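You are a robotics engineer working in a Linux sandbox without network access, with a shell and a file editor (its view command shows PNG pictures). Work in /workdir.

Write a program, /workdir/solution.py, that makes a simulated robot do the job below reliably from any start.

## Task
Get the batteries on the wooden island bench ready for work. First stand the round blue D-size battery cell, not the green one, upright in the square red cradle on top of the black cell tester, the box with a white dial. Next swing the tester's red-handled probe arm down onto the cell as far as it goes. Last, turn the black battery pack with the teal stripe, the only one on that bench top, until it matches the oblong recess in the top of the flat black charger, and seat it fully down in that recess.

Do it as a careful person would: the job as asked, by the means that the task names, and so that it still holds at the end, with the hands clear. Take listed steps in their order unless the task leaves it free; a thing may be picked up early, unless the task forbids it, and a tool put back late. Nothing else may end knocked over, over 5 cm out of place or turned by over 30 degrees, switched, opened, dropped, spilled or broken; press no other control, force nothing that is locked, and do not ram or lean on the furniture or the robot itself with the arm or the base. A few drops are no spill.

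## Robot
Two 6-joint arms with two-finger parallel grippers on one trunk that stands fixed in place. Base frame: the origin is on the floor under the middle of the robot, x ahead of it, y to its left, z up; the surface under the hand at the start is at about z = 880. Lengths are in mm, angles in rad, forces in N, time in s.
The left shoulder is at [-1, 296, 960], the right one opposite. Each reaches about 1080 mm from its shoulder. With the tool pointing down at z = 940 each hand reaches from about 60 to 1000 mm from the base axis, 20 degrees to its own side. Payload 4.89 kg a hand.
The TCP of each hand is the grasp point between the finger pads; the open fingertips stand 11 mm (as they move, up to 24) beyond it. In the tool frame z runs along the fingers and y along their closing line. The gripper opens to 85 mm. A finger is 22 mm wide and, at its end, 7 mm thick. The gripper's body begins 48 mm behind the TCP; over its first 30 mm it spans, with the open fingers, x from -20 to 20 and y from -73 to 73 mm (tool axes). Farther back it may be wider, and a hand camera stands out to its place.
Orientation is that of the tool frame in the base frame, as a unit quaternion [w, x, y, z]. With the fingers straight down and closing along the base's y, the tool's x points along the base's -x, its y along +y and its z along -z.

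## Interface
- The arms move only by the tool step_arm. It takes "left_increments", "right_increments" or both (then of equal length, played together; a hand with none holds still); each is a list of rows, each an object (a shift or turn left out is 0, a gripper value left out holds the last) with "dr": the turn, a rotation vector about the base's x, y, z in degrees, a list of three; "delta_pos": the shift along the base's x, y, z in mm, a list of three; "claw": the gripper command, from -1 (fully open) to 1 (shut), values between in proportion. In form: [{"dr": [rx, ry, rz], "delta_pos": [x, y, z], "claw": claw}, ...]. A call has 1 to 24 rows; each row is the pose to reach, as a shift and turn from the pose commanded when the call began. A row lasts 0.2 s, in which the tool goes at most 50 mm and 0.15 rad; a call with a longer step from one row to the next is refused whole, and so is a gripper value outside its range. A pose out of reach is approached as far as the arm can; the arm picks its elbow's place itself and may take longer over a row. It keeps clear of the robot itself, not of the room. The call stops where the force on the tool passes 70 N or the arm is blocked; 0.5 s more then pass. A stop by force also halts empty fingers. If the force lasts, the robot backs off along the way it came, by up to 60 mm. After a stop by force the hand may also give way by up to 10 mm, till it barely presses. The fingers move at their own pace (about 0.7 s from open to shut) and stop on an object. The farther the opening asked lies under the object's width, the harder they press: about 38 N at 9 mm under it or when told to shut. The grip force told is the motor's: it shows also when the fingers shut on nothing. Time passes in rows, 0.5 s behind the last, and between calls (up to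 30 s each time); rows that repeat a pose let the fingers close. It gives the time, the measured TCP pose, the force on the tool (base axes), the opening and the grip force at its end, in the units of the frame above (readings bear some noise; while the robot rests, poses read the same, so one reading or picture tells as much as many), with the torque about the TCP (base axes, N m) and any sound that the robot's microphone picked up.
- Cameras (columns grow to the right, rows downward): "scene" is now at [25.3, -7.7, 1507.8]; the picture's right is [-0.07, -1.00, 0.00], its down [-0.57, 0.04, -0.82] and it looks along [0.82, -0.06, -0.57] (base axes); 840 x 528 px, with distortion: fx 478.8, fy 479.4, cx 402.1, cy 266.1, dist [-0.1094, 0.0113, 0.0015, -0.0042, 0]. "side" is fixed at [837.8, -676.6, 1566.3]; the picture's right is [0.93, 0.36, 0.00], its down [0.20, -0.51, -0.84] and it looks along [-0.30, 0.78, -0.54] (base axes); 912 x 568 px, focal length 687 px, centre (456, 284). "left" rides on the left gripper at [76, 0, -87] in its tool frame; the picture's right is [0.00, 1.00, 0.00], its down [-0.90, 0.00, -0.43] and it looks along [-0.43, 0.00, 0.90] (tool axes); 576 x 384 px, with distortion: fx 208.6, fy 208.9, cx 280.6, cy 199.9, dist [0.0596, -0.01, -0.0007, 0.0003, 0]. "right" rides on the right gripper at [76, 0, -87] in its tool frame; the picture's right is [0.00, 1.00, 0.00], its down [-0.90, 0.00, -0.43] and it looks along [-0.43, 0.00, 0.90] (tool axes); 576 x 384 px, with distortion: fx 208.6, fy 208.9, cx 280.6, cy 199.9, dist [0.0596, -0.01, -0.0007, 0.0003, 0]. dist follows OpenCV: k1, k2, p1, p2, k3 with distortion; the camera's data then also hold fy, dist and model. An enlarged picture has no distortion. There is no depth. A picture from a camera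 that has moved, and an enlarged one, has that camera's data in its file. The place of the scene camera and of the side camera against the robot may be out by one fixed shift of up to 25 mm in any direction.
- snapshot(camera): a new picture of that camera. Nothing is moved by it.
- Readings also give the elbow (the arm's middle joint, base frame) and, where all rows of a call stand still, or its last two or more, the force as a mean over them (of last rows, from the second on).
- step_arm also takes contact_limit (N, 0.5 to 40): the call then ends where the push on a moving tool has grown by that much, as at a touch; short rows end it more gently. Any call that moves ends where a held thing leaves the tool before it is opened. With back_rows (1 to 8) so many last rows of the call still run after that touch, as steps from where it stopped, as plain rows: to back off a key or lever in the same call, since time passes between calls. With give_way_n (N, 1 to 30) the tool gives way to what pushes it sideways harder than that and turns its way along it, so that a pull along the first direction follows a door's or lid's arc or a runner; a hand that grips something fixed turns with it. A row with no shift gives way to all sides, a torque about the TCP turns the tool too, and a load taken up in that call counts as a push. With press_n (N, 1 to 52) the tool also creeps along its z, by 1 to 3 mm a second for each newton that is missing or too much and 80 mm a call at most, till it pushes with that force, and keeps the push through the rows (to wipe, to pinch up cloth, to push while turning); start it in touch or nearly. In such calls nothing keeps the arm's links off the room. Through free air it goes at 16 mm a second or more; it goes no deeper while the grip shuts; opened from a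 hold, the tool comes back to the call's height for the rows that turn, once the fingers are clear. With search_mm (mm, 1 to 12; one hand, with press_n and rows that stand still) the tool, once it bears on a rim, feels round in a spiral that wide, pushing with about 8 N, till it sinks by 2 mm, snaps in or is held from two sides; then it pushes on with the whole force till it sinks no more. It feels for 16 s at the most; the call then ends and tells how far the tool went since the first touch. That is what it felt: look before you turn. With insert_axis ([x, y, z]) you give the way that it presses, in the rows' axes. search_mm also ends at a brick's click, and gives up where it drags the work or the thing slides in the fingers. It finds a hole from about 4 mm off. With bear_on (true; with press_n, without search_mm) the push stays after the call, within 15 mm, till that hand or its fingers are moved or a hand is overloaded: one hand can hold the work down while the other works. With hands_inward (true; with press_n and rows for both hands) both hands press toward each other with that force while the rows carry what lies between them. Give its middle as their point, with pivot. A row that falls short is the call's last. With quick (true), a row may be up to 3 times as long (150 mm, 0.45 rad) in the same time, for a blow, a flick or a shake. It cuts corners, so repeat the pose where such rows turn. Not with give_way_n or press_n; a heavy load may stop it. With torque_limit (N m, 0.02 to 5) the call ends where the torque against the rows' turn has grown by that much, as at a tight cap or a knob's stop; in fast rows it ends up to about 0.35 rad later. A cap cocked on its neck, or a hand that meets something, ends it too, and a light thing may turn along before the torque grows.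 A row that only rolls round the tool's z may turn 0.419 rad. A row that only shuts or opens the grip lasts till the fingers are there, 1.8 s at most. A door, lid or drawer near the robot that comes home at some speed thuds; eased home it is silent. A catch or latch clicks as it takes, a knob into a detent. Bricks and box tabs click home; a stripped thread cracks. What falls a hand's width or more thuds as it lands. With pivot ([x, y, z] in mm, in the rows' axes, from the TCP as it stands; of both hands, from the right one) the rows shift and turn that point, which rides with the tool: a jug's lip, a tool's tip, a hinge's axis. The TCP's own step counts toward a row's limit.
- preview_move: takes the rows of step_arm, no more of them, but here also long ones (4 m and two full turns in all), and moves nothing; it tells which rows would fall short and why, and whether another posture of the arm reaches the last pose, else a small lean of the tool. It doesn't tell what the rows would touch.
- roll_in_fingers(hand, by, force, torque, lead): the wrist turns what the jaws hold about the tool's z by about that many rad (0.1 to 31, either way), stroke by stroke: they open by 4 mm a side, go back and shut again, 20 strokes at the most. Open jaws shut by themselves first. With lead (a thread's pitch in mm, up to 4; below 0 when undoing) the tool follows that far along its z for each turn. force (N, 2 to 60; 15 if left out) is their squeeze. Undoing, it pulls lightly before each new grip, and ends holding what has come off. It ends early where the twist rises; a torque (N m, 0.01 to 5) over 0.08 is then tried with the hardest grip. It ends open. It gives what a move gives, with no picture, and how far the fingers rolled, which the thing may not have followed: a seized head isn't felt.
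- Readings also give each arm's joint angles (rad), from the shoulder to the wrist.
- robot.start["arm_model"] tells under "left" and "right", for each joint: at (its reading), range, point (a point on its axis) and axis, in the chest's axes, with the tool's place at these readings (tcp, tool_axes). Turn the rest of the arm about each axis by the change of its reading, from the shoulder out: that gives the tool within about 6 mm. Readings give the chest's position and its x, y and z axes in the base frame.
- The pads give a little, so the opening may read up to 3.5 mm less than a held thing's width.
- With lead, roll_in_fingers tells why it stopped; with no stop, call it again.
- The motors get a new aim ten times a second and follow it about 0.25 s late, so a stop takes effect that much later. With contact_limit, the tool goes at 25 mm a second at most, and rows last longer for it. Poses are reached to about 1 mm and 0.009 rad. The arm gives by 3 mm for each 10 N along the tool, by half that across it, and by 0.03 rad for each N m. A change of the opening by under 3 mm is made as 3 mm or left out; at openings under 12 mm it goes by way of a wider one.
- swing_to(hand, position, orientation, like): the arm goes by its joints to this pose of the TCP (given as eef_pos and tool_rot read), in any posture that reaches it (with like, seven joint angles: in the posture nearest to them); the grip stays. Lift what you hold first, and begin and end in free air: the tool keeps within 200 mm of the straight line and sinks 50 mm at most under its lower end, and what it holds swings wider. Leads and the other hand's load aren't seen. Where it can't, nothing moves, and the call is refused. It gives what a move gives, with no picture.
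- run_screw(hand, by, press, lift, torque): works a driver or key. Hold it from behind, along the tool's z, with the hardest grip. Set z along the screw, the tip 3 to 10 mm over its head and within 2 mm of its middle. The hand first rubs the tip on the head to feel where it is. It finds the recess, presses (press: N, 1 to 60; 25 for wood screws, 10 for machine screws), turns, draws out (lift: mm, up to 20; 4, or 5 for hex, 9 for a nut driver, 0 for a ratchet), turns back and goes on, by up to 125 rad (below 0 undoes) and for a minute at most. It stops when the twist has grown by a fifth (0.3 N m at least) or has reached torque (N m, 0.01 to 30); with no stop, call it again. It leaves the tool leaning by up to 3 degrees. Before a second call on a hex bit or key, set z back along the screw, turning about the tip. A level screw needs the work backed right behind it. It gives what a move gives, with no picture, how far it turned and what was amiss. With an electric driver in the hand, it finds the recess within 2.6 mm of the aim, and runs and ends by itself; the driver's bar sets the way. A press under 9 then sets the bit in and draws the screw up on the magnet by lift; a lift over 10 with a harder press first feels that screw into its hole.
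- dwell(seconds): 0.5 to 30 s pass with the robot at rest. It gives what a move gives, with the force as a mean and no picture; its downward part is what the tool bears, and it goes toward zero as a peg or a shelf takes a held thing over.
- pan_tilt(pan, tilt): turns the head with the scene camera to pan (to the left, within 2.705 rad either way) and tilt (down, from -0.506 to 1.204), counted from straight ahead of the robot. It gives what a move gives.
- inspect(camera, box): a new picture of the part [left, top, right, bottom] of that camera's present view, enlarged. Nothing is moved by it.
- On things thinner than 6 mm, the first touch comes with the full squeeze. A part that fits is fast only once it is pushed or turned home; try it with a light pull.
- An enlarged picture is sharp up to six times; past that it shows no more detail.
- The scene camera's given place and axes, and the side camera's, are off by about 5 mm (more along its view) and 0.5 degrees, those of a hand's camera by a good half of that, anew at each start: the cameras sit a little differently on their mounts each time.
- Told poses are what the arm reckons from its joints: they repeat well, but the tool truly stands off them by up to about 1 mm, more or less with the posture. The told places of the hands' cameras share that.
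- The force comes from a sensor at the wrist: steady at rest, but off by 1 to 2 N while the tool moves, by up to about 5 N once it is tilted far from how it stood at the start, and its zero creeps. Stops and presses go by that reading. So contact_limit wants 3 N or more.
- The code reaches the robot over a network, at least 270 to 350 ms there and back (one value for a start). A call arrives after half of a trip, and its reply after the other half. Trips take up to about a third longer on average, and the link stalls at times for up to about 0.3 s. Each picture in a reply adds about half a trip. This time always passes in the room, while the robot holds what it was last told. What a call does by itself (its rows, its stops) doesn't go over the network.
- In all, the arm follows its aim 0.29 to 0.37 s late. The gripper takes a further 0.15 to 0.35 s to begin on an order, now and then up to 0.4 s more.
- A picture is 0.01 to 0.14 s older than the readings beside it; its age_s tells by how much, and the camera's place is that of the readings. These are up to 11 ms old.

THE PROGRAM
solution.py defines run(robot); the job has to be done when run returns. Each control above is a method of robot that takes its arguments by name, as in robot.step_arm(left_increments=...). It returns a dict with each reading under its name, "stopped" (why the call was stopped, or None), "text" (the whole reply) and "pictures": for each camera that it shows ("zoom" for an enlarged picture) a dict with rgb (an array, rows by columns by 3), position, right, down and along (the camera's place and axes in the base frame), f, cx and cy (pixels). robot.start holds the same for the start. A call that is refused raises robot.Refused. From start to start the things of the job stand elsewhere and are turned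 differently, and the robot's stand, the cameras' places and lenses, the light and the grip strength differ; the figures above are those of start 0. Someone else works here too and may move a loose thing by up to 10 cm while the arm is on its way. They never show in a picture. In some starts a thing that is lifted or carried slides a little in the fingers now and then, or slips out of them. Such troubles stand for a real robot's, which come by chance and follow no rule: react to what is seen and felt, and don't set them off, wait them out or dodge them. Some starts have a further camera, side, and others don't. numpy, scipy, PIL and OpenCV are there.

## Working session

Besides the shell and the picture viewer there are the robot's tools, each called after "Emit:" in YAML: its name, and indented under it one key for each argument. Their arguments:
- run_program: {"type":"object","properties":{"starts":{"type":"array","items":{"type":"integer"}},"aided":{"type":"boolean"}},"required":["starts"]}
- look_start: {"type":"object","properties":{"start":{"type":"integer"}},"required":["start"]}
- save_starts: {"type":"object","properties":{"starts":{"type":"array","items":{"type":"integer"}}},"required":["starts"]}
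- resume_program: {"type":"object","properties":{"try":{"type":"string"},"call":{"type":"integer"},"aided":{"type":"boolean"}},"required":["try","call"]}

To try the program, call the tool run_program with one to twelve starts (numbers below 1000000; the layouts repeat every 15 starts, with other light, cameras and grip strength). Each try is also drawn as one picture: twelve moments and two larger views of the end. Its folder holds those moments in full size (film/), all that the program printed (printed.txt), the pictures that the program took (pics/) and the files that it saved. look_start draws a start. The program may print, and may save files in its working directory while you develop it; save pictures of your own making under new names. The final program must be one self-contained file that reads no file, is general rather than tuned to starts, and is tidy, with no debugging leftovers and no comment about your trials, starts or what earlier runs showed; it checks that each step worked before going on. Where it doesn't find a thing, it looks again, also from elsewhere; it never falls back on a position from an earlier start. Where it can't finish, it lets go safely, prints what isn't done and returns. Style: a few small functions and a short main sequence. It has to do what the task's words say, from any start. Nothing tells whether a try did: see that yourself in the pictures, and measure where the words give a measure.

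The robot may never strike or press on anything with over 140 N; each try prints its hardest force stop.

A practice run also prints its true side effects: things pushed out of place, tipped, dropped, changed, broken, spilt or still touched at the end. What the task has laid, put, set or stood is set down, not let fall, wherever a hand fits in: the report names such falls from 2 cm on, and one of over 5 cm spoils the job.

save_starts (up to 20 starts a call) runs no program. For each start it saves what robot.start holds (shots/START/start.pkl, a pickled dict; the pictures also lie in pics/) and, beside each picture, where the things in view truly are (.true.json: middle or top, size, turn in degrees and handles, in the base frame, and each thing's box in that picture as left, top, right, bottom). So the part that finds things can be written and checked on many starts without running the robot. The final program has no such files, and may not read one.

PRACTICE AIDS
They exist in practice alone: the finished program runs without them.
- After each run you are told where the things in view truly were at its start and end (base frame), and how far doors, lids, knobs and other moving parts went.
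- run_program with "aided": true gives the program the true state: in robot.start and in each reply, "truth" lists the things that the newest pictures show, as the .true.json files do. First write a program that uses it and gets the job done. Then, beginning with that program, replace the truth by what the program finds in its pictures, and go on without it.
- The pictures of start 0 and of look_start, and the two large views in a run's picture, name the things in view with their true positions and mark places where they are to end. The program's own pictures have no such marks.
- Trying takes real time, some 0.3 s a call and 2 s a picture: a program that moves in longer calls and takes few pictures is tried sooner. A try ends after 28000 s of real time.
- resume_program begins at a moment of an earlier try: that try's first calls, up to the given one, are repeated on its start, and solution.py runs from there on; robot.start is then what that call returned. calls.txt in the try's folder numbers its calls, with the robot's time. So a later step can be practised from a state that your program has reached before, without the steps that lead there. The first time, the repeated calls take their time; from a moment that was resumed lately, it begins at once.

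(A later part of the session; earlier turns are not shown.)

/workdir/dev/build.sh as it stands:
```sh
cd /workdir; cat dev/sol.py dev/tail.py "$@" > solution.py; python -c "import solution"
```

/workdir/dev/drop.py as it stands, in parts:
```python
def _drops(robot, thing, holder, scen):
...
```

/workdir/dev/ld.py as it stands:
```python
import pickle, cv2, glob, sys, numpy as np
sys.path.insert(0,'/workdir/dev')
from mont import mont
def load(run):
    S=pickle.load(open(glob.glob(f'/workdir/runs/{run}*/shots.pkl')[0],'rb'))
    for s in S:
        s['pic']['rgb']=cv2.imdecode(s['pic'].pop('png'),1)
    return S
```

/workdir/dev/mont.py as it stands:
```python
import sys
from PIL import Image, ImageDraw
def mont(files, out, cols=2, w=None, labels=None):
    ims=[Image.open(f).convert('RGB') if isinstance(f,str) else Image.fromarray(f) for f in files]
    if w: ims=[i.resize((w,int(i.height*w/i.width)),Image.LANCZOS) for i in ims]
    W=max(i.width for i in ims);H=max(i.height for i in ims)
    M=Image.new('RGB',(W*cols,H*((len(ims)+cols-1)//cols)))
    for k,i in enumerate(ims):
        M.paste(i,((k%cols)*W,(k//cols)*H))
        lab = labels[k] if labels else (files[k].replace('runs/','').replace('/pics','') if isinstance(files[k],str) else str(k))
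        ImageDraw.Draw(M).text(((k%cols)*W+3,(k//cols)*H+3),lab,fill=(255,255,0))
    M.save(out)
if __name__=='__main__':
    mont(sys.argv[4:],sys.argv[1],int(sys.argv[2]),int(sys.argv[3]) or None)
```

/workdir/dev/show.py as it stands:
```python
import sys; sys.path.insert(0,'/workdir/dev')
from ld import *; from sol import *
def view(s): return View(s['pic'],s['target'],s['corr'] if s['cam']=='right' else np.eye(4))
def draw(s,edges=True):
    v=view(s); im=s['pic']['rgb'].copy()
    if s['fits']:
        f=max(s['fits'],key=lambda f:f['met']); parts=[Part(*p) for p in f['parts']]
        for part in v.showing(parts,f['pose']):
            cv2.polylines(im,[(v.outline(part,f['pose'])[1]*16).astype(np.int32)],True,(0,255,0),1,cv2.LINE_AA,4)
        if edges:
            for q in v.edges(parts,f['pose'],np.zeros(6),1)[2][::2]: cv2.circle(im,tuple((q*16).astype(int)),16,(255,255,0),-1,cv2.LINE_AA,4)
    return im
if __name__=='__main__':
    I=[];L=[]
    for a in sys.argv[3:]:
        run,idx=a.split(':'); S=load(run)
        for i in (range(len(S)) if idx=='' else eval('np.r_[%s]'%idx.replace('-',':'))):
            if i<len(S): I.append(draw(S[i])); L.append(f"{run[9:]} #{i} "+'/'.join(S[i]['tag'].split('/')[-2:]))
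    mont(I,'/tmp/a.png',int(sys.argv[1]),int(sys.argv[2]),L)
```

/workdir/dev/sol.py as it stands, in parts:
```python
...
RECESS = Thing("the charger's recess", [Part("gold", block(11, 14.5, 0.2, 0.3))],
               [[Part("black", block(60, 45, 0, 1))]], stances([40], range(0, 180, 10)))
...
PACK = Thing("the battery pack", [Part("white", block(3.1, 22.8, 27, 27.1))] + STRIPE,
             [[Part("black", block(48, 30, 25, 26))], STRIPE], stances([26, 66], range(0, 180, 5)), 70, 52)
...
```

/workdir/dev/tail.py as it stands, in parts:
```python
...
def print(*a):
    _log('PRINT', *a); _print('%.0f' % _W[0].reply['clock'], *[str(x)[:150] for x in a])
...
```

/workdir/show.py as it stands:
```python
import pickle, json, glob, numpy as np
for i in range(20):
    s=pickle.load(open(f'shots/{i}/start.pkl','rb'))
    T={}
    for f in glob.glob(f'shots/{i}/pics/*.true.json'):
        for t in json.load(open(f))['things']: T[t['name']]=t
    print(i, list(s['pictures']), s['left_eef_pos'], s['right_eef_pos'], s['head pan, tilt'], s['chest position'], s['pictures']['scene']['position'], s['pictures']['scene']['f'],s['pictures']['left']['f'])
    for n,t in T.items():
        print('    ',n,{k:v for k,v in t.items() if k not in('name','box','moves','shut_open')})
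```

```bash
cd /workdir; grep -v 'locate:cell blue met 0\.[0-5]' runs/016_start64/log.txt | sed -n '/SCENARIO (-130/,/SCENARIO (-25/p' | cut -c1-200 | sed -n 14,100p; grep -E 'measure|mount' runs/016_start63/log.txt | cut -c1-200
```

```text
 206.0  #52 pick:cell blue met 0.82 cov 0.85 (825.1 -21.4 985.9 yaw 44.9 tilt 1.4) moved 1.0 err [-0.9  0.6  0.9] tilt 0
 206.0  arm None [824.8, -22.2, 998.7] [-1.0, -0.2, -0.2] 56.0 []
 209.7  #53 pick:cell blue met 0.74 cov 0.80 (825.6 -21.2 986.4 yaw 44.9 tilt 1.2) moved 0.7 err [-0.4  0.8  1.4] tilt 0
 212.6  #54 pick:cell blue met 0.49 cov 0.76 (825.9 -20.8 986.3 yaw 44.9 tilt 1.3) moved 0.5 err [-0.1  1.2  1.3] tilt 0
 214.5  #55 carry:cell blue met 0.71 cov 0.78 (824.3 -22.6 1026.2 yaw 45.0 tilt 0.9) moved 2.3 err [-1.7 -0.6  1.2] tilt 0
 216.2  #56 carry:cell blue met 0.71 cov 0.78 (823.1 -23.6 1027.2 yaw 44.9 tilt 0.3) moved 0.5 err [-1.9 -0.6  2.2] tilt 1
 218.9  #57 carry:cell blue met 0.68 cov 0.64 (731.2 -116.6 1030.4 yaw 45.4 tilt 24.7) moved 0.8 err [-1.8 -0.6  1.4] tilt 24
 220.6  #58 carry:cell blue met 0.66 cov 0.64 (731.7 -114.8 1014.8 yaw 44.7 tilt 25.3) moved 0.6 err [-2.3 -0.8  1.8] tilt 25
 220.6 arm None [728.3, -118.0, 1025.6] [-1.9, 1.8, -0.6] 60.2 ['heard: thud']
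 231.4   #61 transfer:cell/locate:cell blue met 0.95 cov 0.51 (715.7 -134.4 896.5 yaw 50.4 tilt 90.0) moved 6.8 err [-0.3  1.6 -0.5] tilt 90
 235.4   room [0.0, 3.6, 3.6] took 0
 243.4    #63 lay_out/pick:cell blue met 0.89 cov 0.53 (715.4 -134.9 899.1 yaw -177.6 tilt 90.8) moved 2.7 err [-0.6  1.1  2.1] tilt 90
 243.4    arm None [715.8, -134.5, 909.2] [0.6, 0.2, 0.1] 56.0 []
 248.4    #64 lay_out/pick:cell blue met 0.87 cov 0.63 (715.6 -135.1 898.3 yaw 173.2 tilt 90.6) moved 0.9 err [-0.4  0.9  1.3] tilt 90
 251.3    #65 lay_out/pick:cell blue met 0.66 cov 0.62 (715.4 -135.1 898.6 yaw -175.4 tilt 90.8) moved 0.4 err [-0.6  0.9  2.6] tilt 90
 251.3    arm stopped in row 4 (right hand): the held thing left the tool; the commanded pose is now the measured one [715.3, -134.5, 985.1] [-0.1, -0.4, 0.1] 0.0 []
 253.4    RAISE carry:cell stopped in row 4 (right hand): the held thing left the tool; the commanded pose is now the measured one
 253.4  PRINT Starting over: stopped in row 4 (right hand): the held thing left the tool; the commanded pose is now the measured one
 262.5   #67 transfer:cell/locate:cell blue met 0.94 cov 0.65 (703.0 -124.0 896.5 yaw 50.5 tilt 90.0) moved 6.6 err [ 0.   2.  -0.5] tilt 90
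 267.4   room [0.0, 1.4, 1.4] took 0
 275.5    #69 lay_out/pick:cell blue met 0.97 cov 0.64 (702.7 -124.5 898.1 yaw 96.5 tilt 89.8) moved 1.7 err [-0.3  1.5  1.1] tilt 90
 275.5    arm None [703.1, -124.3, 907.6] [0.1, -0.3, -0.5] 56.0 []
 280.5    #70 lay_out/pick:cell blue met 0.98 cov 0.75 (703.2 -124.2 897.4 yaw 63.0 tilt 88.9) moved 0.9 err [0.2 1.8 0.4] tilt 90
 283.4    #71 lay_out/pick:cell blue met 0.76 cov 0.72 (703.2 -124.2 897.4 yaw 60.6 tilt 88.6) moved 0.1 err [0.2 1.8 1.4] tilt 90
 285.7    #72 lay_out/carry:cell blue met 0.61 cov 0.72 (703.0 -124.3 975.3 yaw 61.3 tilt 88.7) moved 0.3 err [-0.   1.7  1.3] tilt 90
 285.7    arm stopped in row 7 (right hand): the held thing left the tool; the commanded pose is now the measured one [574.6, -211.3, 984.7] [-0.1, -0.3, -0.3] 0.0 []
 288.5    RAISE carry:cell stopped in row 7 (right hand): the held thing left the tool; the commanded pose is now the measured one
 288.5  PRINT Starting over: stopped in row 7 (right hand): the held thing left the tool; the commanded pose is now the measured one
 296.6   #74 transfer:cell/locate:cell blue met 0.93 cov 0.59 (626.5 -190.7 896.5 yaw 34.3 tilt 90.0) moved 5.9 err [ 0.5  1.3 -0.5] tilt 90
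 299.8   room [0.0, 0.0, 0.0] took 0
 305.8    #76 lay_out/pick:cell blue met 0.97 cov 0.63 (626.4 -190.9 898.2 yaw 129.3 tilt 90.0) moved 1.7 err [0.4 1.1 1.2] tilt 90
 305.8    arm None [626.5, -191.1, 908.3] [-0.1, 0.4, 0.0] 56.3 []
 310.7    #77 lay_out/pick:cell blue met 0.94 cov 0.70 (626.2 -190.8 897.7 yaw 64.7 tilt 89.3) moved 0.5 err [0.2 1.2 0.7] tilt 90
 313.6    #78 lay_out/pick:cell blue met 0.69 cov 0.67 (626.5 -191.3 897.5 yaw 60.1 tilt 89.2) moved 0.7 err [-0.5  0.7  1.5] tilt 90
 313.6    arm stopped in row 4 (right hand): the held thing left the tool; the commanded pose is now the measured one [626.7, -191.1, 985.5] [-0.2, 0.2, 0.0] 21.1 []
 316.2    RAISE carry:cell stopped in row 4 (right hand): the held thing left the tool; the commanded pose is now the measured one
 316.2  PRINT Starting over: stopped in row 4 (right hand): the held thing left the tool; the commanded pose is now the measured one
 324.3   #80 transfer:cell/locate:cell blue met 0.91 cov 0.73 (651.3 -164.0 896.5 yaw 35.4 tilt 90.0) moved 2.7 err [ 0.3  1.  -0.5] tilt 90
 328.2   room [3.7, 0.0, 0.0] took 1
 335.0    #82 lay_out/pick:cell blue met 0.98 cov 0.74 (651.2 -164.6 897.6 yaw -48.8 tilt 89.8) moved 1.3 err [0.2 0.4 0.6] tilt 90
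 335.0    arm None [650.4, -164.5, 908.5] [0.0, 0.0, -0.5] 80.3 []
 340.0    #83 lay_out/pick:cell blue met 0.81 cov 0.69 (651.4 -164.3 897.9 yaw -44.0 tilt 89.6) moved 0.4 err [0.4 0.7 0.9] tilt 90
 342.9    #84 lay_out/pick:cell blue met 0.76 cov 0.68 (651.7 -164.4 897.6 yaw -44.2 tilt 89.7) moved 0.4 err [0.7 0.6 1.6] tilt 90
 345.2    #85 lay_out/carry:cell blue met 0.96 cov 0.64 (651.6 -164.5 974.7 yaw -44.6 tilt 89.7) moved 0.7 err [0.6 0.5 1.7] tilt 90
 348.1    #86 lay_out/carry:cell blue met 0.98 cov 0.70 (597.4 -321.3 971.4 yaw -132.1 tilt 90.2) moved 4.0 err [0.4 0.7 1.4] tilt 90
 350.4    arm stopped in row 1 (right hand): the force on the tool changed by as much as was asked; the commanded pose now lies on the row's line, as far along as the tool got [596.3, -321.0, 911.7] [
 352.8    #88 lay_out/set_down:cell blue met 0.78 cov 0.69 (597.5 -322.9 897.3 yaw -90.8 tilt 90.1) moved 1.8 err [0.5 0.1 1.3] tilt 90
 357.6    #89 lay_out/set_down:cell blue met 1.00 cov 0.67 (598.2 -327.8 898.1 yaw -104.2 tilt 90.1) moved 7.1 err [0.2 0.2 1.1] tilt 90
 366.0   #91 transfer:cell/locate:cell blue met 0.92 cov 0.72 (598.6 -327.5 896.5 yaw 10.7 tilt 90.0) moved 4.5 err [ 0.6  0.5 -0.5] tilt 90
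 366.0   #91 transfer:cell/locate:cell blue met 0.92 cov 0.72 (597.9 -327.4 898.1 yaw -104.1 tilt 90.1) moved 0.5 err [-0.1  0.6  1.1] tilt 90
 370.0   room [0.2, 0.0, 0.0] took 0
 375.3    #93 lay_out/pick:cell blue met 1.00 cov 0.75 (598.2 -327.9 898.1 yaw -103.9 tilt 90.3) moved 1.7 err [0.2 0.1 1.1] tilt 90
 375.3    arm None [598.0, -328.0, 907.7] [0.5, -0.2, 0.0] 56.3 []
 380.4    #94 lay_out/pick:cell blue met 0.92 cov 0.72 (598.4 -327.8 897.9 yaw -75.2 tilt 90.0) moved 0.3 err [0.4 0.2 0.9] tilt 90
 383.3    #95 lay_out/pick:cell blue met 0.72 cov 0.70 (598.5 -329.0 897.8 yaw -50.8 tilt 89.7) moved 1.2 err [0.5 0.  1.8] tilt 90
 385.6    #96 lay_out/carry:cell blue met 0.70 cov 0.71 (598.5 -329.3 974.6 yaw -50.9 tilt 89.7) moved 0.3 err [ 0.5 -0.3  0.6] tilt 90
 388.2    #97 lay_out/carry:cell blue met 0.75 cov 0.72 (547.2 -229.0 975.2 yaw 140.0 tilt 90.0) moved 0.6 err [0.2 1.  1.2] tilt 90
 394.6    arm stopped in row 1 (right hand): the held thing left the tool; the commanded pose is now the measured one [548.1, -229.6, 936.1] [-0.6, -0.4, -0.2] 0.0 []
 395.8    RAISE set_down:cell stopped in row 1 (right hand): the held thing left the tool; the commanded pose is now the measured one
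 395.8  PRINT Starting over: stopped in row 1 (right hand): the held thing left the tool; the commanded pose is now the measured one
 408.5   #100 transfer:cell/locate:cell blue met 0.80 cov 0.63 (547.9 -230.9 896.5 yaw -9.3 tilt 90.0) moved 3.4 err [-1.1 -0.9  0.5] tilt 90
 408.5  room [0.0] took 0
 415.3   #101 transfer:cell/pick:cell blue met 0.80 cov 0.72 (548.0 -230.8 897.4 yaw -112.1 tilt 90.2) moved 0.9 err [-1.  -0.8  1.4] tilt 90
 415.3   arm None [565.1, -233.5, 908.1] [-1.5, 0.9, 0.1] 56.0 []
 420.3   #102 transfer:cell/pick:cell blue met 0.80 cov 0.72 (548.4 -230.7 897.5 yaw -143.3 tilt 90.6) moved 0.4 err [-0.6 -0.7  1.5] tilt 90
 422.6   #103 transfer:cell/pick:cell blue met 0.75 cov 0.75 (548.0 -232.0 897.7 yaw -142.1 tilt 90.5) moved 1.4 err [-1.   0.   1.7] tilt 90
 425.3   #104 transfer:cell/carry:cell blue met 0.81 cov 0.74 (548.3 -231.4 1024.8 yaw -147.9 tilt 90.5) moved 0.6 err [-0.7  0.6  1.8] tilt 90
 429.9   #105 transfer:cell/carry:cell blue met 0.62 cov 0.59 (779.4 -66.9 1020.6 yaw 45.1 tilt 0.9) moved 5.2 err [-3.6 -2.9  2.6] tilt 7
 432.0   #106 transfer:cell/carry:cell blue met 0.67 cov 0.61 (826.0 -20.6 1024.3 yaw 45.3 tilt 1.4) moved 4.6 err [-1.   0.4  1.3] tilt 6
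 433.7   arm stopped in row 1 (right hand): the force on the tool changed by as much as was asked; the commanded pose now lies on the row's line, as far along as the tool got [810.0, -35.4, 1010.5] [-
 436.2   #107 transfer:cell/set_down:cell blue met 0.38 cov 0.57 (822.9 -22.9 987.4 yaw 44.8 tilt 0.6) moved 1.5 err [-0.1  1.1  1.4] tilt 6
 441.4   #108 transfer:cell/set_down:cell blue met 0.65 cov 0.68 (823.6 -23.6 986.4 yaw 45.0 tilt 0.2) moved 1.5 err [-2.4 -1.6  1.4] tilt 0
 441.4 SCENARIO (-25, 0, 30, 0, 0, 0)
  26.3  mount [-6.7 -0.4  3.1] [-0.22 -0.05  0.09]
  32.3   #6 measure:cradle/locate:cradle red met 1.00 cov 0.82 (822.2 -95.6 955.0 yaw 45.2 tilt 0.0) moved 6.4 err [-1.8 -0.6  0. ] tilt None
  32.3   #6 measure:cradle/locate:cradle red met 1.00 cov 0.82 (822.2 -95.6 955.0 yaw 45.2 tilt 0.0) moved 0.9 err [-1.8 -0.6  0. ] tilt None
  32.3   #6 measure:cradle/locate:cradle red met 0.31 cov 0.48 (807.1 -80.0 955.0 yaw 43.3 tilt 0.0) moved 6.0 err [-16.9  15.    0. ] tilt None
  35.1  #7 measure:cradle red met 0.97 cov 0.71 (821.7 -96.8 955.0 yaw 45.3 tilt 0.0) moved 1.4 err [-2.3 -1.8  0. ] tilt None
```

```bash
cd /workdir; for d in runs/01[2-6]*; do n=$(grep -c 'RAISE.*left the tool' $d/log.txt); m=$(grep -E 'carry:' $d/log.txt | grep '#' | sed 's/.*moved \([0-9.]*\).*/\1/' | awk '{n++; if($1>2.8) s=s" "$1} END{print n, s}'); echo $(basename $d) slips $n carries/slides $m; done; grep -B4 -A1 'RAISE.*left the tool' runs/016_start6[15]/log.txt | cut -c1-220
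```

```text
012_start47 slips 0 carries/slides 6 5.1
012_start60 slips 0 carries/slides 6
012_start63 slips 0 carries/slides 6
012_start64 slips 1 carries/slides 6
012_start65 slips 0 carries/slides 6
012_start66 slips 0 carries/slides 6
012_start67 slips 0 carries/slides 6
012_start68 slips 0 carries/slides 6
012_start69 slips 3 carries/slides 7
012_start70 slips 0 carries/slides 6
012_start71 slips 0 carries/slides 6 4.5 5.0
012_start72 slips 0 carries/slides 6
013_start61 slips 0 carries/slides
013_start70 slips 0 carries/slides 6
013_start73 slips 0 carries/slides 6
013_start74 slips 0 carries/slides 6 3.0
013_start83 slips 0 carries/slides 6 2.9
013_start84 slips 2 carries/slides 6
013_start85 slips 0 carries/slides 6
013_start86 slips 1 carries/slides 6 4.8
014_start61 slips 0 carries/slides 5
014_start65 slips 0 carries/slides 17
015_start61 slips 2 carries/slides 11
015_start65 slips 0 carries/slides 11
016_start61 slips 3 carries/slides 23 6.1 3.9
016_start63 slips 0 carries/slides 23
016_start64 slips 5 carries/slides 29 4.0 5.2 4.6 5.6
016_start65 slips 1 carries/slides 28 3.1 3.5
runs/016_start61/log.txt-  89.5    arm None [719.1, -160.3, 907.6] [-0.2, 0.3, -0.2] 56.1 []
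runs/016_start61/log.txt-  94.5    #23 lay_out/pick:cell blue met 0.53 cov 0.27 (719.0 -160.5 896.7 yaw -163.3 tilt 90.6) moved 0.9 err [-1.   0.5 -0.3] tilt 90
runs/016_start61/log.txt-  97.6    #24 lay_out/pick:cell blue met 0.36 cov 0.25 (717.8 -160.3 896.2 yaw -161.0 tilt 90.7) moved 1.3 err [-1.2 -0.3  0.2] tilt 90
runs/016_start61/log.txt-  97.6    arm stopped in row 4 (right hand): the held thing left the tool; the commanded pose is now the measured one [718.9, -160.2, 986.3] [-0.2, 0.4, -0.1] 0.0 []
runs/016_start61/log.txt:  99.8    RAISE carry:cell stopped in row 4 (right hand): the held thing left the tool; the commanded pose is now the measured one
runs/016_start61/log.txt-  99.8  PRINT Starting over: stopped in row 4 (right hand): the held thing left the tool; the commanded pose is now the measured one
--
runs/016_start61/log.txt- 303.6  arm None [823.8, -23.3, 997.7] [-0.1, -0.5, 0.1] 56.1 []
runs/016_start61/log.txt- 307.5  #80 pick:cell blue met 0.71 cov 0.63 (823.0 -23.6 985.1 yaw 45.0 tilt 1.1) moved 1.3 err [-2.   0.4  0.1] tilt 0
runs/016_start61/log.txt- 310.5  #81 pick:cell blue met 0.41 cov 0.61 (823.6 -22.2 984.7 yaw 45.0 tilt 1.3) moved 1.6 err [-0.4  0.8 -0.3] tilt 0
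runs/016_start61/log.txt- 310.5  arm stopped in row 2 (right hand): the held thing left the tool; the commanded pose is now the measured one [823.3, -23.8, 1041.7] [0.2, -0.5, 0.9] 0.0 []
runs/016_start61/log.txt: 313.3  RAISE carry:cell stopped in row 2 (right hand): the held thing left the tool; the commanded pose is now the measured one
runs/016_start61/log.txt- 313.3  arm stopped in row 1 (right hand): the held thing left the tool; the commanded pose is now the measured one [814.7, -31.6, 1069.2] [-1.0, -0.3, 0.4] 0.0 []
--
runs/016_start61/log.txt- 378.8   #100 transfer:cell/pick:cell blue met 0.87 cov 0.64 (820.9 -43.0 1001.3 yaw 45.0 tilt 0.7) moved 0.2 err [-1.1  0.   0.3] tilt 0
runs/016_start61/log.txt- 381.8   #101 transfer:cell/pick:cell blue met 0.60 cov 0.60 (820.3 -42.4 1001.4 yaw 45.0 tilt 0.6) moved 0.9 err [-1.7  0.6  0.4] tilt 0
runs/016_start61/log.txt- 383.8   #102 transfer:cell/carry:cell blue met 0.23 cov 0.28 (823.0 -46.6 1045.0 yaw 45.0 tilt 0.7) moved 6.1 err [-1.  -0.6 43. ] tilt 5
runs/016_start61/log.txt- 383.8   arm stopped in row 1 (right hand): the held thing left the tool; the commanded pose is now the measured one [820.9, -20.3, 1049.6] [-0.1, -0.4, 0.3] 0.0 []
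runs/016_start61/log.txt: 385.8   RAISE carry:cell stopped in row 1 (right hand): the held thing left the tool; the commanded pose is now the measured one
runs/016_start61/log.txt- 385.8  PRINT Starting over: stopped in row 1 (right hand): the held thing left the tool; the commanded pose is now the measured one
--
runs/016_start65/log.txt-  89.6    arm None [708.4, -138.0, 905.6] [-0.1, 0.3, 0.6] 56.4 []
runs/016_start65/log.txt-  94.8    #23 lay_out/pick:cell blue met 0.84 cov 0.76 (708.5 -138.2 896.4 yaw -44.1 tilt 90.0) moved 0.5 err [ 1.5 -0.2 -0.6] tilt 90
runs/016_start65/log.txt-  97.1    #24 lay_out/pick:cell blue met 0.64 cov 0.73 (708.5 -138.2 896.4 yaw -39.2 tilt 89.9) moved 0.1 err [ 1.5 -0.2  0.4] tilt 90
runs/016_start65/log.txt-  97.1    arm stopped in row 4 (right hand): the held thing left the tool; the commanded pose is now the measured one [707.9, -137.5, 984.3] [0.0, 0.2, 0.0] 0.0 []
runs/016_start65/log.txt:  99.3    RAISE carry:cell stopped in row 4 (right hand): the held thing left the tool; the commanded pose is now the measured one
runs/016_start65/log.txt-  99.3  PRINT Starting over: stopped in row 4 (right hand): the held thing left the tool; the commanded pose is now the measured one
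```

```bash
cd /workdir; python - <<'E'
import sys; sys.path.insert(0,'dev')
from ld import *
for r in ('016_start61','016_start63','016_start64','016_start65'):
    S=load(r)
    print(r,[(i,s['gap'],round(s['pose'][2,3],1),s['T']['blue d cell']['centre'][2]) for i,s in enumerate(S) if 'lay_out' in s['tag'] and s['gap']<79 and not 50<s['gap']<60])
E
python dev/show.py 4 480 016_start65:22-26 016_start61:22-26; grep -n '' runs/016_start65/calls.txt | sed -n 55,70p | cut -c1-200
```

```text
016_start61 [(24, 31.6, np.float64(907.6), 896.0), (35, 32.0, np.float64(907.1), 896.0), (36, 32.0, np.float64(985.6), 975.0), (37, 32.0, np.float64(985.6), 975.0), (38, 32.0, np.float64(985.6), 975.0), (39, 32.0, np.float64(906.2), 896.0)]
016_start63 [(64, 31.6, np.float64(908.3), 896.0), (65, 31.6, np.float64(985.1), 973.0), (66, 31.6, np.float64(985.7), 973.0), (67, 31.6, np.float64(985.7), 973.0), (68, 31.6, np.float64(908.2), 896.0)]
016_start64 [(24, 32.3, np.float64(908.8), 896.0), (25, 32.3, np.float64(986.2), 974.0), (26, 32.3, np.float64(985.7), 973.0), (27, 32.3, np.float64(985.7), 974.0), (28, 32.0, np.float64(908.9), 896.0), (65, 32.6, np.float64(909.4), 896.0), (71, 32.6, np.float64(907.8), 896.0), (72, 32.6, np.float64(985.7), 974.0), (78, 32.3, np.float64(908.4), 896.0), (84, 60.2, np.float64(908.7), 896.0), (85, 60.2, np.float64(985.1), 973.0), (86, 60.2, np.float64(985.8), 970.0), (87, 60.2, np.float64(985.8), 970.0), (88, 60.2, np.float64(911.7), 896.0), (95, 32.6, np.float64(907.8), 896.0), (96, 32.6, np.float64(984.7), 974.0), (97, 32.6, np.float64(985.0), 974.0), (98, 32.6, np.float64(985.0), 974.0)]
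016_start65 [(24, 32.8, np.float64(905.9), 896.0), (30, 31.6, np.float64(906.2), 896.0), (31, 31.6, np.float64(986.3), 976.0), (32, 31.6, np.float64(985.0), 975.0), (33, 31.6, np.float64(985.0), 976.0), (34, 31.6, np.float64(906.4), 896.0), (69, 31.6, np.float64(991.1), 982.0), (70, 31.6, np.float64(1021.5), 1013.0), (71, 31.6, np.float64(1023.2), 1012.0), (72, 31.6, np.float64(1023.2), 1011.0), (73, 31.6, np.float64(914.7), 903.0), (74, 31.6, np.float64(944.7), 933.0), (75, 31.6, np.float64(914.3), 903.0), (82, 31.6, np.float64(905.6), 896.0), (83, 31.6, np.float64(985.4), 975.0), (84, 31.6, np.float64(986.4), 976.0), (85, 31.6, np.float64(986.4), 976.0), (86, 31.6, np.float64(906.1), 897.0)]
55:55 90.0 s inspect
56:56 94.8 s step_arm
57:57 95.1 s inspect
58:58 97.1 s step_arm
59:59 97.5 s inspect
60:60 99.3 s step_arm
61:61 100.8 s step_arm
62:62 103.0 s step_arm
63:63 105.3 s step_arm
64:64 105.7 s inspect
65:65 108.4 s step_arm
66:66 108.8 s inspect
67:67 112.6 s step_arm
68:68 112.9 s inspect
69:69 116.7 s step_arm
70:70 119.3 s step_arm
```

View /tmp/a.png

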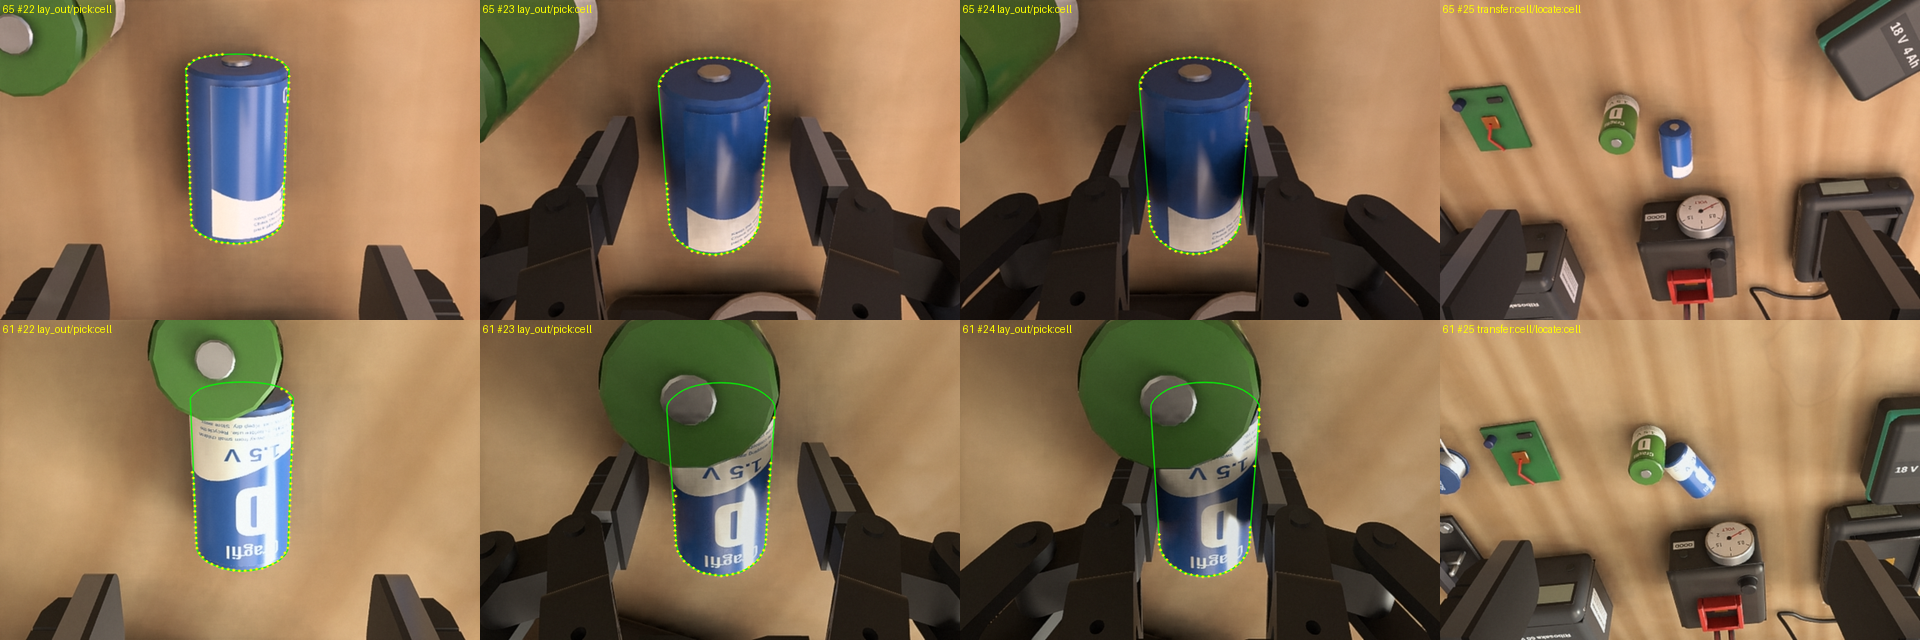

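```bash
cd /workdir; cat > /tmp/x2.py <<'E'
def _run(robot):
    import zlib
    rng = np.random.default_rng(zlib.crc32(robot.start['pictures']['right']['rgb'].tobytes()))
    S = [(8,0,35,0,0,0), (0,-9,35,0,0,0), (-15,-10,40,0,0,12), (-45,0,40,0,0,0), (-80,0,40,0,0,0), (-105,0,40,0,0,0), (-90,-30,40,0,0,-20), (-40,-30,40,0,0,-15)]
    _drops(robot, PACK, RECESS, [S[i] for i in rng.permutation(len(S))[:4]])
E
sh dev/build.sh dev/drop.py /tmp/x2.py
```

```text
(no output)
```

Emit:
run_program:
  starts: [60,63,66,67]
  aided: true

```text
start 60: the program ran to its end; ended at 295 s after 217 calls; force stops 0; side effects: cell tester probe was not taken as far as it goes; picture: runs/017_start60/film.png
truly, at the start (base frame, mm): blue d cell middle [610.0, -211.0, 910.0], turned -36.0 degrees; cell tester cradle top [824.0, -25.0, 955.0], turned -45.0 degrees; cell tester probe middle [853.0, 4.0, 1100.0], turned to 0.0 degrees (shut 0.0, open 90.0); battery pack middle [525.0, -97.0, 906.0], turned -172.0 degrees; charger dock top [677.0, 111.0, 920.0], turned -45.0 degrees
truly, at the end (base frame, mm): blue d cell middle [610.0, -211.0, 910.0], turned -36.0 degrees; cell tester cradle top [824.0, -25.0, 955.0], turned -45.0 degrees; cell tester probe middle [853.0, 4.0, 1100.0], turned to 0.0 degrees (shut 0.0, open 90.0); battery pack middle [602.0, 6.0, 929.0], turned 106.0 degrees; charger dock top [677.0, 111.0, 920.0], turned -45.0 degrees; reel of solder wire middle [857.0, -379.0, 894.0], turned -140.0 degrees; trailer lamp board middle [810.0, -307.0, 889.0], turned -45.0 degrees; soldering station switch middle [964.0, -246.0, 919.0], turned to -0.0 degrees (shut 0.0, open 50.0); soldering iron middle [1008.0, -321.0, 920.0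], turned -45.0 degrees; heat gun switch middle [1161.0, -493.0, 1119.0], turned to -0.0 degrees (shut 0.0, open 50.0); green d cell middle [711.0, -208.0, 910.0], turned -45.0 degrees; wire splice middle [1001.0, -512.0, 885.0], turned -45.0 degrees; soldering station middle [994.0, -166.0, 927.0], turned -45.0 degrees; heat gun middle [1213.0, -442.0, 1034.0], turned -45.0 degrees; cell test button middle [764.0, -35.0, 962.0], slid to -0.0 (shut 0.0, open 5.0); wire splice middle [1093.0, -604.0, 885.0], turned -45.0 degrees
truly, parts that move: cell tester probe turns from 0 (shut) to 90 (open) degrees: 0 at the start, 0 to 0 on the way, 0 at the end; cell test button slides from 0 (shut) to 5 (open) mm: -0 at the start, -0 to -0 on the way, -0 at the end; batteries drawer slides from 0 (shut) to 336 (open) mm: 0 at the start, 0 to 0 on the way, 0 at the end; soldering station switch turns from 0 (shut) to 50 (open) degrees: -0 at the start, -0 to -0 on the way, -0 at the end; heat gun switch turns from 0 (shut) to 50 (open) degrees: -0 at the start, -0 to -0 on the way, -0 at the end
(8, 0, 35, 0, 0, 0) fell to [ 7.  1. 32.] 7 shot 19
   ok [ 2.  0. 26.] 0 31
(-105, 0, 40, 0, 0, 0) fell to [-111.   -0.   10.] 33 shot 39
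   ok [ 6.  2. 32.] 7 70
(-90, -30, 40, 0, 0, -20) fell to [-126.  -21.    9.] 31 shot 70
   FAIL the battery pack is nowhere to be seen

start 63: the program ran to its end; ended at 340 s after 234 calls; force stops 0; side effects: cell tester probe was not taken as far as it goes; picture: runs/017_start63/film.png
truly, at the start (base frame, mm): blue d cell middle [744.0, -202.0, 910.0], turned -81.0 degrees; cell tester cradle top [824.0, -95.0, 955.0], turned -45.0 degrees; cell tester probe middle [853.0, -66.0, 1100.0], turned to 0.0 degrees (shut 0.0, open 90.0); battery pack middle [552.0, -161.0, 906.0], turned 21.0 degrees; charger dock top [677.0, 40.0, 920.0], turned -45.0 degrees
truly, at the end (base frame, mm): blue d cell middle [744.0, -202.0, 910.0], turned -81.0 degrees; cell tester cradle top [824.0, -95.0, 955.0], turned -45.0 degrees; cell tester probe middle [853.0, -66.0, 1100.0], turned to 0.0 degrees (shut 0.0, open 90.0); battery pack middle [677.0, 40.0, 946.0], turned -45.0 degrees; charger dock top [677.0, 40.0, 920.0], turned -45.0 degrees; pack charger middle [682.0, 46.0, 906.0], turned -45.0 degrees; cell test button middle [764.0, -106.0, 962.0], slid to -0.0 (shut 0.0, open 5.0); pack charger cord middle [835.0, 109.0, 919.0]; cell tester middle [812.0, -107.0, 952.0], turned -45.0 degrees; pack charger plug middle [902.0, 138.0, 1010.0], turned -45.0 degrees; green d cell middle [711.0, -279.0, 910.0], turned -45.0 degrees
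truly, parts that move: cell tester probe turns from 0 (shut) to 90 (open) degrees: 0 at the start, 0 to 0 on the way, 0 at the end; cell test button slides from 0 (shut) to 5 (open) mm: -0 at the start, -0 to -0 on the way, -0 at the end; soldering station switch turns from 0 (shut) to 50 (open) degrees: -0 at the start, -0 to -0 on the way, -0 at the end
(0, -9, 35, 0, 0, 0) fell to [ 2. -9. 32.] 11 shot 19
   ok [ 2. -1. 26.] 0 33
(8, 0, 35, 0, 0, 0) fell to [ 8. -1. 32.] 7 shot 38
   ok [ 3. -0. 26.] 0 34
(-40, -30, 40, 0, 0, -15) fell to [-37. -30.  38.] 0 shot 58
   ok [ 2. -1. 26.] 0 34
(-90, -30, 40, 0, 0, -20) fell to [-121.  -17.    9.] 30 shot 77
   ok [ 2. -1. 26.] 0 60

start 66: the program ran to its end; ended at 359 s after 257 calls; force stops 0; side effects: cell tester probe was not taken as far as it goes; picture: runs/017_start66/film.png
truly, at the start (base frame, mm): blue d cell middle [733.0, -339.0, 910.0], turned -38.0 degrees; cell tester cradle top [824.0, -25.0, 955.0], turned -45.0 degrees; cell tester probe middle [853.0, 4.0, 1100.0], turned to 0.0 degrees (shut 0.0, open 90.0); battery pack middle [489.0, -95.0, 906.0], turned -40.0 degrees; charger dock top [677.0, 111.0, 920.0], turned -45.0 degrees
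truly, at the end (base frame, mm): blue d cell middle [733.0, -339.0, 910.0], turned -38.0 degrees; cell tester cradle top [824.0, -25.0, 955.0], turned -45.0 degrees; cell tester probe middle [853.0, 4.0, 1100.0], turned to 0.0 degrees (shut 0.0, open 90.0); battery pack middle [677.0, 111.0, 946.0], turned -45.0 degrees; charger dock top [677.0, 111.0, 920.0], turned -45.0 degrees; pack charger middle [682.0, 117.0, 906.0], turned -45.0 degrees; cell test button middle [764.0, -35.0, 962.0], slid to -0.0 (shut 0.0, open 5.0); pack charger cord middle [835.0, 180.0, 919.0]; cell tester middle [812.0, -37.0, 952.0], turned -45.0 degrees; pack charger plug middle [902.0, 209.0, 1010.0], turned -45.0 degrees; green d cell middle [711.0, -209.0, 910.0], turned -45.0 degrees
truly, parts that move: cell tester probe turns from 0 (shut) to 90 (open) degrees: 0 at the start, 0 to 0 on the way, 0 at the end; cell test button slides from 0 (shut) to 5 (open) mm: -0 at the start, -0 to -0 on the way, -0 at the end; batteries drawer slides from 0 (shut) to 336 (open) mm: 0 at the start, 0 to 0 on the way, 0 at the end; soldering station switch turns from 0 (shut) to 50 (open) degrees: -0 at the start, -0 to -0 on the way, -0 at the end
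(-90, -30, 40, 0, 0, -20) fell to [-118.  -13.    9.] 30 shot 19
   ok [ 0.  1. 26.] 0 60
(-105, 0, 40, 0, 0, 0) fell to [-111.    0.   11.] 33 shot 47
   ok [ 2. -2. 26.] 0 66
(0, -9, 35, 0, 0, 0) fell to [-0. -6. 32.] 11 shot 76
   ok [ 0. -1. 26.] 0 32
(-15, -10, 40, 0, 0, 12) fell to [-11.  -5.  37.] 10 shot 96
   ok [ 0. -1. 26.] 0 32

start 67: the program ran to its end; ended at 405 s after 304 calls; force stops 0; side effects: cell tester probe was not taken as far as it goes; picture: runs/017_start67/film.png
truly, at the start (base frame, mm): blue d cell middle [595.0, -153.0, 910.0], turned -70.0 degrees; cell tester cradle top [788.0, -60.0, 955.0], turned -45.0 degrees; cell tester probe middle [817.0, -31.0, 1100.0], turned to 0.0 degrees (shut 0.0, open 90.0); battery pack middle [506.0, -63.0, 906.0], turned 88.0 degrees; charger dock top [641.0, 76.0, 920.0], turned -45.0 degrees; green d cell middle [675.0, -244.0, 910.0], turned -45.0 degrees; cell test button middle [728.0, -71.0, 962.0], slid to -0.0 (shut 0.0, open 5.0)
truly, at the end (base frame, mm): blue d cell middle [595.0, -153.0, 910.0], turned -70.0 degrees; cell tester cradle top [788.0, -60.0, 955.0], turned -45.0 degrees; cell tester probe middle [817.0, -31.0, 1100.0], turned to 0.0 degrees (shut 0.0, open 90.0); battery pack middle [643.0, 77.0, 946.0], turned 135.0 degrees; charger dock top [641.0, 76.0, 920.0], turned -45.0 degrees; pack charger middle [647.0, 81.0, 906.0], turned -45.0 degrees; cell test button middle [728.0, -71.0, 962.0], slid to -0.0 (shut 0.0, open 5.0); pack charger cord middle [800.0, 144.0, 919.0]; cell tester middle [776.0, -72.0, 952.0], turned -45.0 degrees; pack charger plug middle [867.0, 174.0, 1010.0], turned -45.0 degrees; green d cell middle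 [675.0, -244.0, 910.0], turned -45.0 degrees
truly, parts that move: cell tester probe turns from 0 (shut) to 90 (open) degrees: 0 at the start, 0 to 0 on the way, 0 at the end; cell test button slides from 0 (shut) to 5 (open) mm: -0 at the start, -0 to -0 on the way, -0 at the end; soldering station switch turns from 0 (shut) to 50 (open) degrees: -0 at the start, -0 to -0 on the way, -0 at the end
(-40, -30, 40, 0, 0, -15) fell to [-41. -29.  38.] 0 shot 19
90 Starting over: stopped in row 2 (right hand): the held thing left the tool; the commanded pose is now the measured one
   ok [-0.  1. 26.] 0 52
(-45, 0, 40, 0, 0, 0) fell to [-34.   1.  34.] 9 shot 57
235 Starting over: stopped in row 2 (right hand): the held thing left the tool; the commanded pose is now the measured one
   ok [-1.  0. 26.] 0 57
(-15, -10, 40, 0, 0, 12) fell to [-16.  -6.  37.] 10 shot 83
   ok [-0.  1. 26.] 0 30
(-90, -30, 40, 0, 0, -20) fell to [-138.  -23.    5.] 24 shot 102
   ok [-0.  1. 26.] 0 49
```

```bash
cd /workdir; sed -n '/SCENARIO (-105/,$p' runs/017_start60/log.txt | cut -c1-190 | sed -n 17,90p
```

```text
 143.8   #42 transfer:pack/locate:pack white met 0.06 cov 0.00 (601.8 28.8 983.0 yaw 48.6 tilt 9.9) moved 7.3 err [ 3.8 -2.2 53. ] tilt 33
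 154.8   #45 transfer:pack/locate:pack white met 0.10 cov 0.36 (589.0 27.6 906.0 yaw 26.7 tilt 0.0) moved 14.3 err [ -9.   -3.4 -24. ] tilt 33
 154.8   #45 transfer:pack/locate:pack white met 0.41 cov 0.57 (595.5 12.3 922.7 yaw 45.8 tilt 3.4) moved 17.2 err [ -2.5 -18.7  -7.3] tilt 33
 160.3   #47 transfer:pack/locate:pack white met 0.17 cov 0.00 (566.5 8.5 946.0 yaw 41.3 tilt 0.0) moved 11.4 err [-31.5 -22.5  16. ] tilt 33
 160.3   #47 transfer:pack/locate:pack white met 0.55 cov 0.64 (579.3 27.1 925.2 yaw 45.4 tilt 3.6) moved 33.6 err [-18.7  -3.9  -4.8] tilt 33
 175.9   #51 transfer:pack/locate:pack white met 0.34 cov 0.65 (596.7 15.3 906.0 yaw 44.7 tilt 0.0) moved 5.7 err [ -1.3 -15.7 -24. ] tilt 33
 175.9   #51 transfer:pack/locate:pack white met 0.62 cov 0.76 (590.0 23.6 924.7 yaw 45.1 tilt 10.7) moved 22.6 err [-8.  -7.4 -5.3] tilt 33
 175.9  room [0.0, 0.0, 0.0, 0.0, 2.7] took 0
 180.8   #52 transfer:pack/pick:pack white met 0.92 cov 0.92 (590.5 23.7 927.0 yaw 45.3 tilt 12.7) moved 2.4 err [-7.5 -7.3 -3. ] tilt 33
 180.8   arm None [588.6, 22.1, 937.3] [1.7, -0.8, -0.1] 85.2 []
 184.6   #53 transfer:pack/pick:pack white met 0.49 cov 0.92 (590.8 22.6 926.6 yaw 46.1 tilt 13.9) moved 1.2 err [-7.2 -8.4 -3.4] tilt 33
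 187.5   #54 transfer:pack/pick:pack white met 0.49 cov 0.92 (590.5 23.5 926.7 yaw 46.3 tilt 14.6) moved 1.0 err [-7.5 -7.5 -3.3] tilt 33
 189.6   #55 transfer:pack/carry:pack white met 0.50 cov 0.93 (591.5 23.6 986.3 yaw 46.5 tilt 15.0) moved 0.7 err [-6.5 -7.4 -3.7] tilt 32
 192.1   #56 transfer:pack/carry:pack white met 0.84 cov 0.93 (648.3 82.3 985.4 yaw 45.0 tilt 1.0) moved 1.0 err [-7.7 -6.7 -1.6] tilt 18
 194.0   #57 transfer:pack/carry:pack white met 0.84 cov 0.91 (679.3 111.4 982.9 yaw 45.1 tilt 0.3) moved 4.9 err [-3.7 -5.6 -4.1] tilt 17
 195.7   arm stopped in row 1 (right hand): the force on the tool changed by as much as was asked; the commanded pose now lies on the row's line, as far along as the tool got [671.1, 107.2, 
 198.1   #58 transfer:pack/set_down:pack white met 0.85 cov 0.83 (679.0 111.1 950.8 yaw 44.2 tilt 3.8) moved 4.0 err [ 0.  -2.9 -1.2] tilt 7
 202.8   #59 transfer:pack/set_down:pack white met 0.90 cov 0.87 (678.6 112.3 949.4 yaw 44.2 tilt 3.0) moved 5.0 err [-0.4 -2.7 -2.6] tilt 7
 202.8 SCENARIO (-90, -30, 40, 0, 0, -20)
 209.0  #61 locate:pack white met 0.84 cov 0.86 (677.2 112.0 946.0 yaw 43.7 tilt 0.0) moved 2.5 err [-1.8 -3.  -6. ] tilt 7
 209.0  #61 locate:pack white met 0.96 cov 0.82 (677.1 112.0 949.4 yaw 44.0 tilt 3.0) moved 1.6 err [-1.9 -3.  -2.6] tilt 7
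 209.0 room [4.1, 4.0, 3.7, 4.4, 3.3] took 0
 213.6  #62 pick:pack white met 0.91 cov 0.86 (679.4 112.6 949.9 yaw 43.8 tilt 4.7) moved 2.5 err [ 0.4 -2.4 -2.1] tilt 7
 213.6  arm None [679.1, 112.2, 961.2] [1.9, -0.4, -0.8] 85.2 []
 217.3  #63 pick:pack white met 0.89 cov 0.75 (679.6 113.8 950.1 yaw 43.7 tilt 6.7) moved 1.2 err [ 0.6 -1.2 -1.9] tilt 7
 220.2  #64 pick:pack white met 0.89 cov 0.75 (680.8 112.5 950.1 yaw 44.0 tilt 6.9) moved 1.7 err [ 0.8 -0.5 -1.9] tilt 7
 222.1  #65 carry:pack white met 0.90 cov 0.74 (680.7 112.6 989.6 yaw 44.1 tilt 6.7) moved 0.6 err [ 0.7 -0.4 -1.4] tilt 7
 223.8  #66 carry:pack white met 0.90 cov 0.76 (676.2 109.8 990.4 yaw 44.9 tilt 0.6) moved 0.9 err [ 0.2 -0.2 -1.6] tilt 0
 226.2  #67 carry:pack white met 0.90 cov 0.75 (634.4 23.8 990.9 yaw 24.9 tilt 0.4) moved 0.6 err [ 0.4 -1.2 -2.1] tilt 1
 227.8  #68 carry:pack white met 0.91 cov 0.77 (633.4 25.0 986.2 yaw 24.9 tilt 0.1) moved 0.2 err [ 0.4 -1.  -1.8] tilt 0
 237.5   #71 transfer:pack/locate:pack white met 0.00 cov 0.00 (632.6 25.7 906.0 yaw 0.0 tilt 0.0) moved 0.0 err [ 30.6  19.7 -23. ] tilt 31
 237.5   #71 transfer:pack/locate:pack white met 0.00 cov 0.00 (632.6 25.7 906.0 yaw 0.0 tilt 0.0) moved 0.0 err [ 30.6  19.7 -23. ] tilt 31
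 243.0   #73 transfer:pack/locate:pack white met 0.00 cov 0.00 (633.4 25.0 986.2 yaw 24.9 tilt 0.1) moved 0.0 err [31.4 19.  57.2] tilt 31
 243.0   #73 transfer:pack/locate:pack white met 0.00 cov 0.00 (633.4 25.0 986.2 yaw 24.9 tilt 0.1) moved 0.0 err [31.4 19.  57.2] tilt 31
 271.4   #81 transfer:pack/locate:pack white met 0.00 cov 0.00 (550.0 -300.0 906.0 yaw 0.0 tilt 0.0) moved 0.0 err [ -52. -306.  -23.] tilt 31
 271.4   #81 transfer:pack/locate:pack white met 0.00 cov 0.00 (550.0 -300.0 906.0 yaw 0.0 tilt 0.0) moved 0.0 err [ -52. -306.  -23.] tilt 31
 277.4   #83 transfer:pack/locate:pack white met 0.02 cov 0.00 (549.5 -6.0 906.0 yaw -3.8 tilt 0.0) moved 6.0 err [-52.5 -12.  -23. ] tilt 31
 277.4   #83 transfer:pack/locate:pack white met 0.02 cov 0.00 (549.4 -6.6 904.9 yaw -3.2 tilt 4.1) moved 6.8 err [-52.6 -12.6 -24.1] tilt 31
 281.9   #85 transfer:pack/locate:pack white met 0.00 cov 0.00 (750.0 150.0 906.0 yaw 0.0 tilt 0.0) moved 0.0 err [148. 144. -23.] tilt 31
 281.9   #85 transfer:pack/locate:pack white met 0.00 cov 0.00 (750.0 150.0 906.0 yaw 0.0 tilt 0.0) moved 0.0 err [148. 144. -23.] tilt 31
 287.8   #87 transfer:pack/locate:pack white met 0.05 cov 0.09 (797.7 -90.4 906.0 yaw 0.5 tilt 0.0) moved 9.9 err [195.7 -96.4 -23. ] tilt 31
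 287.8   #87 transfer:pack/locate:pack white met 0.06 cov 0.09 (797.4 -92.4 907.0 yaw -0.2 tilt 3.2) moved 8.1 err [195.4 -98.4 -22. ] tilt 31
 294.8   #89 transfer:pack/locate:pack white met 0.00 cov 0.00 (800.0 -400.0 906.0 yaw 0.0 tilt 0.0) moved 0.0 err [ 198. -406.  -23.] tilt 31
 294.8   #89 transfer:pack/locate:pack white met 0.00 cov 0.00 (800.0 -400.0 906.0 yaw 0.0 tilt 0.0) moved 0.0 err [ 198. -406.  -23.] tilt 31
 294.8   RAISE locate:pack the battery pack is nowhere to be seen
 294.8 end
```

```bash
cd /workdir; python dev/show.py 4 480 017_start60:39,40,50-54,57-60,70,71
```

```text
(no output)
```

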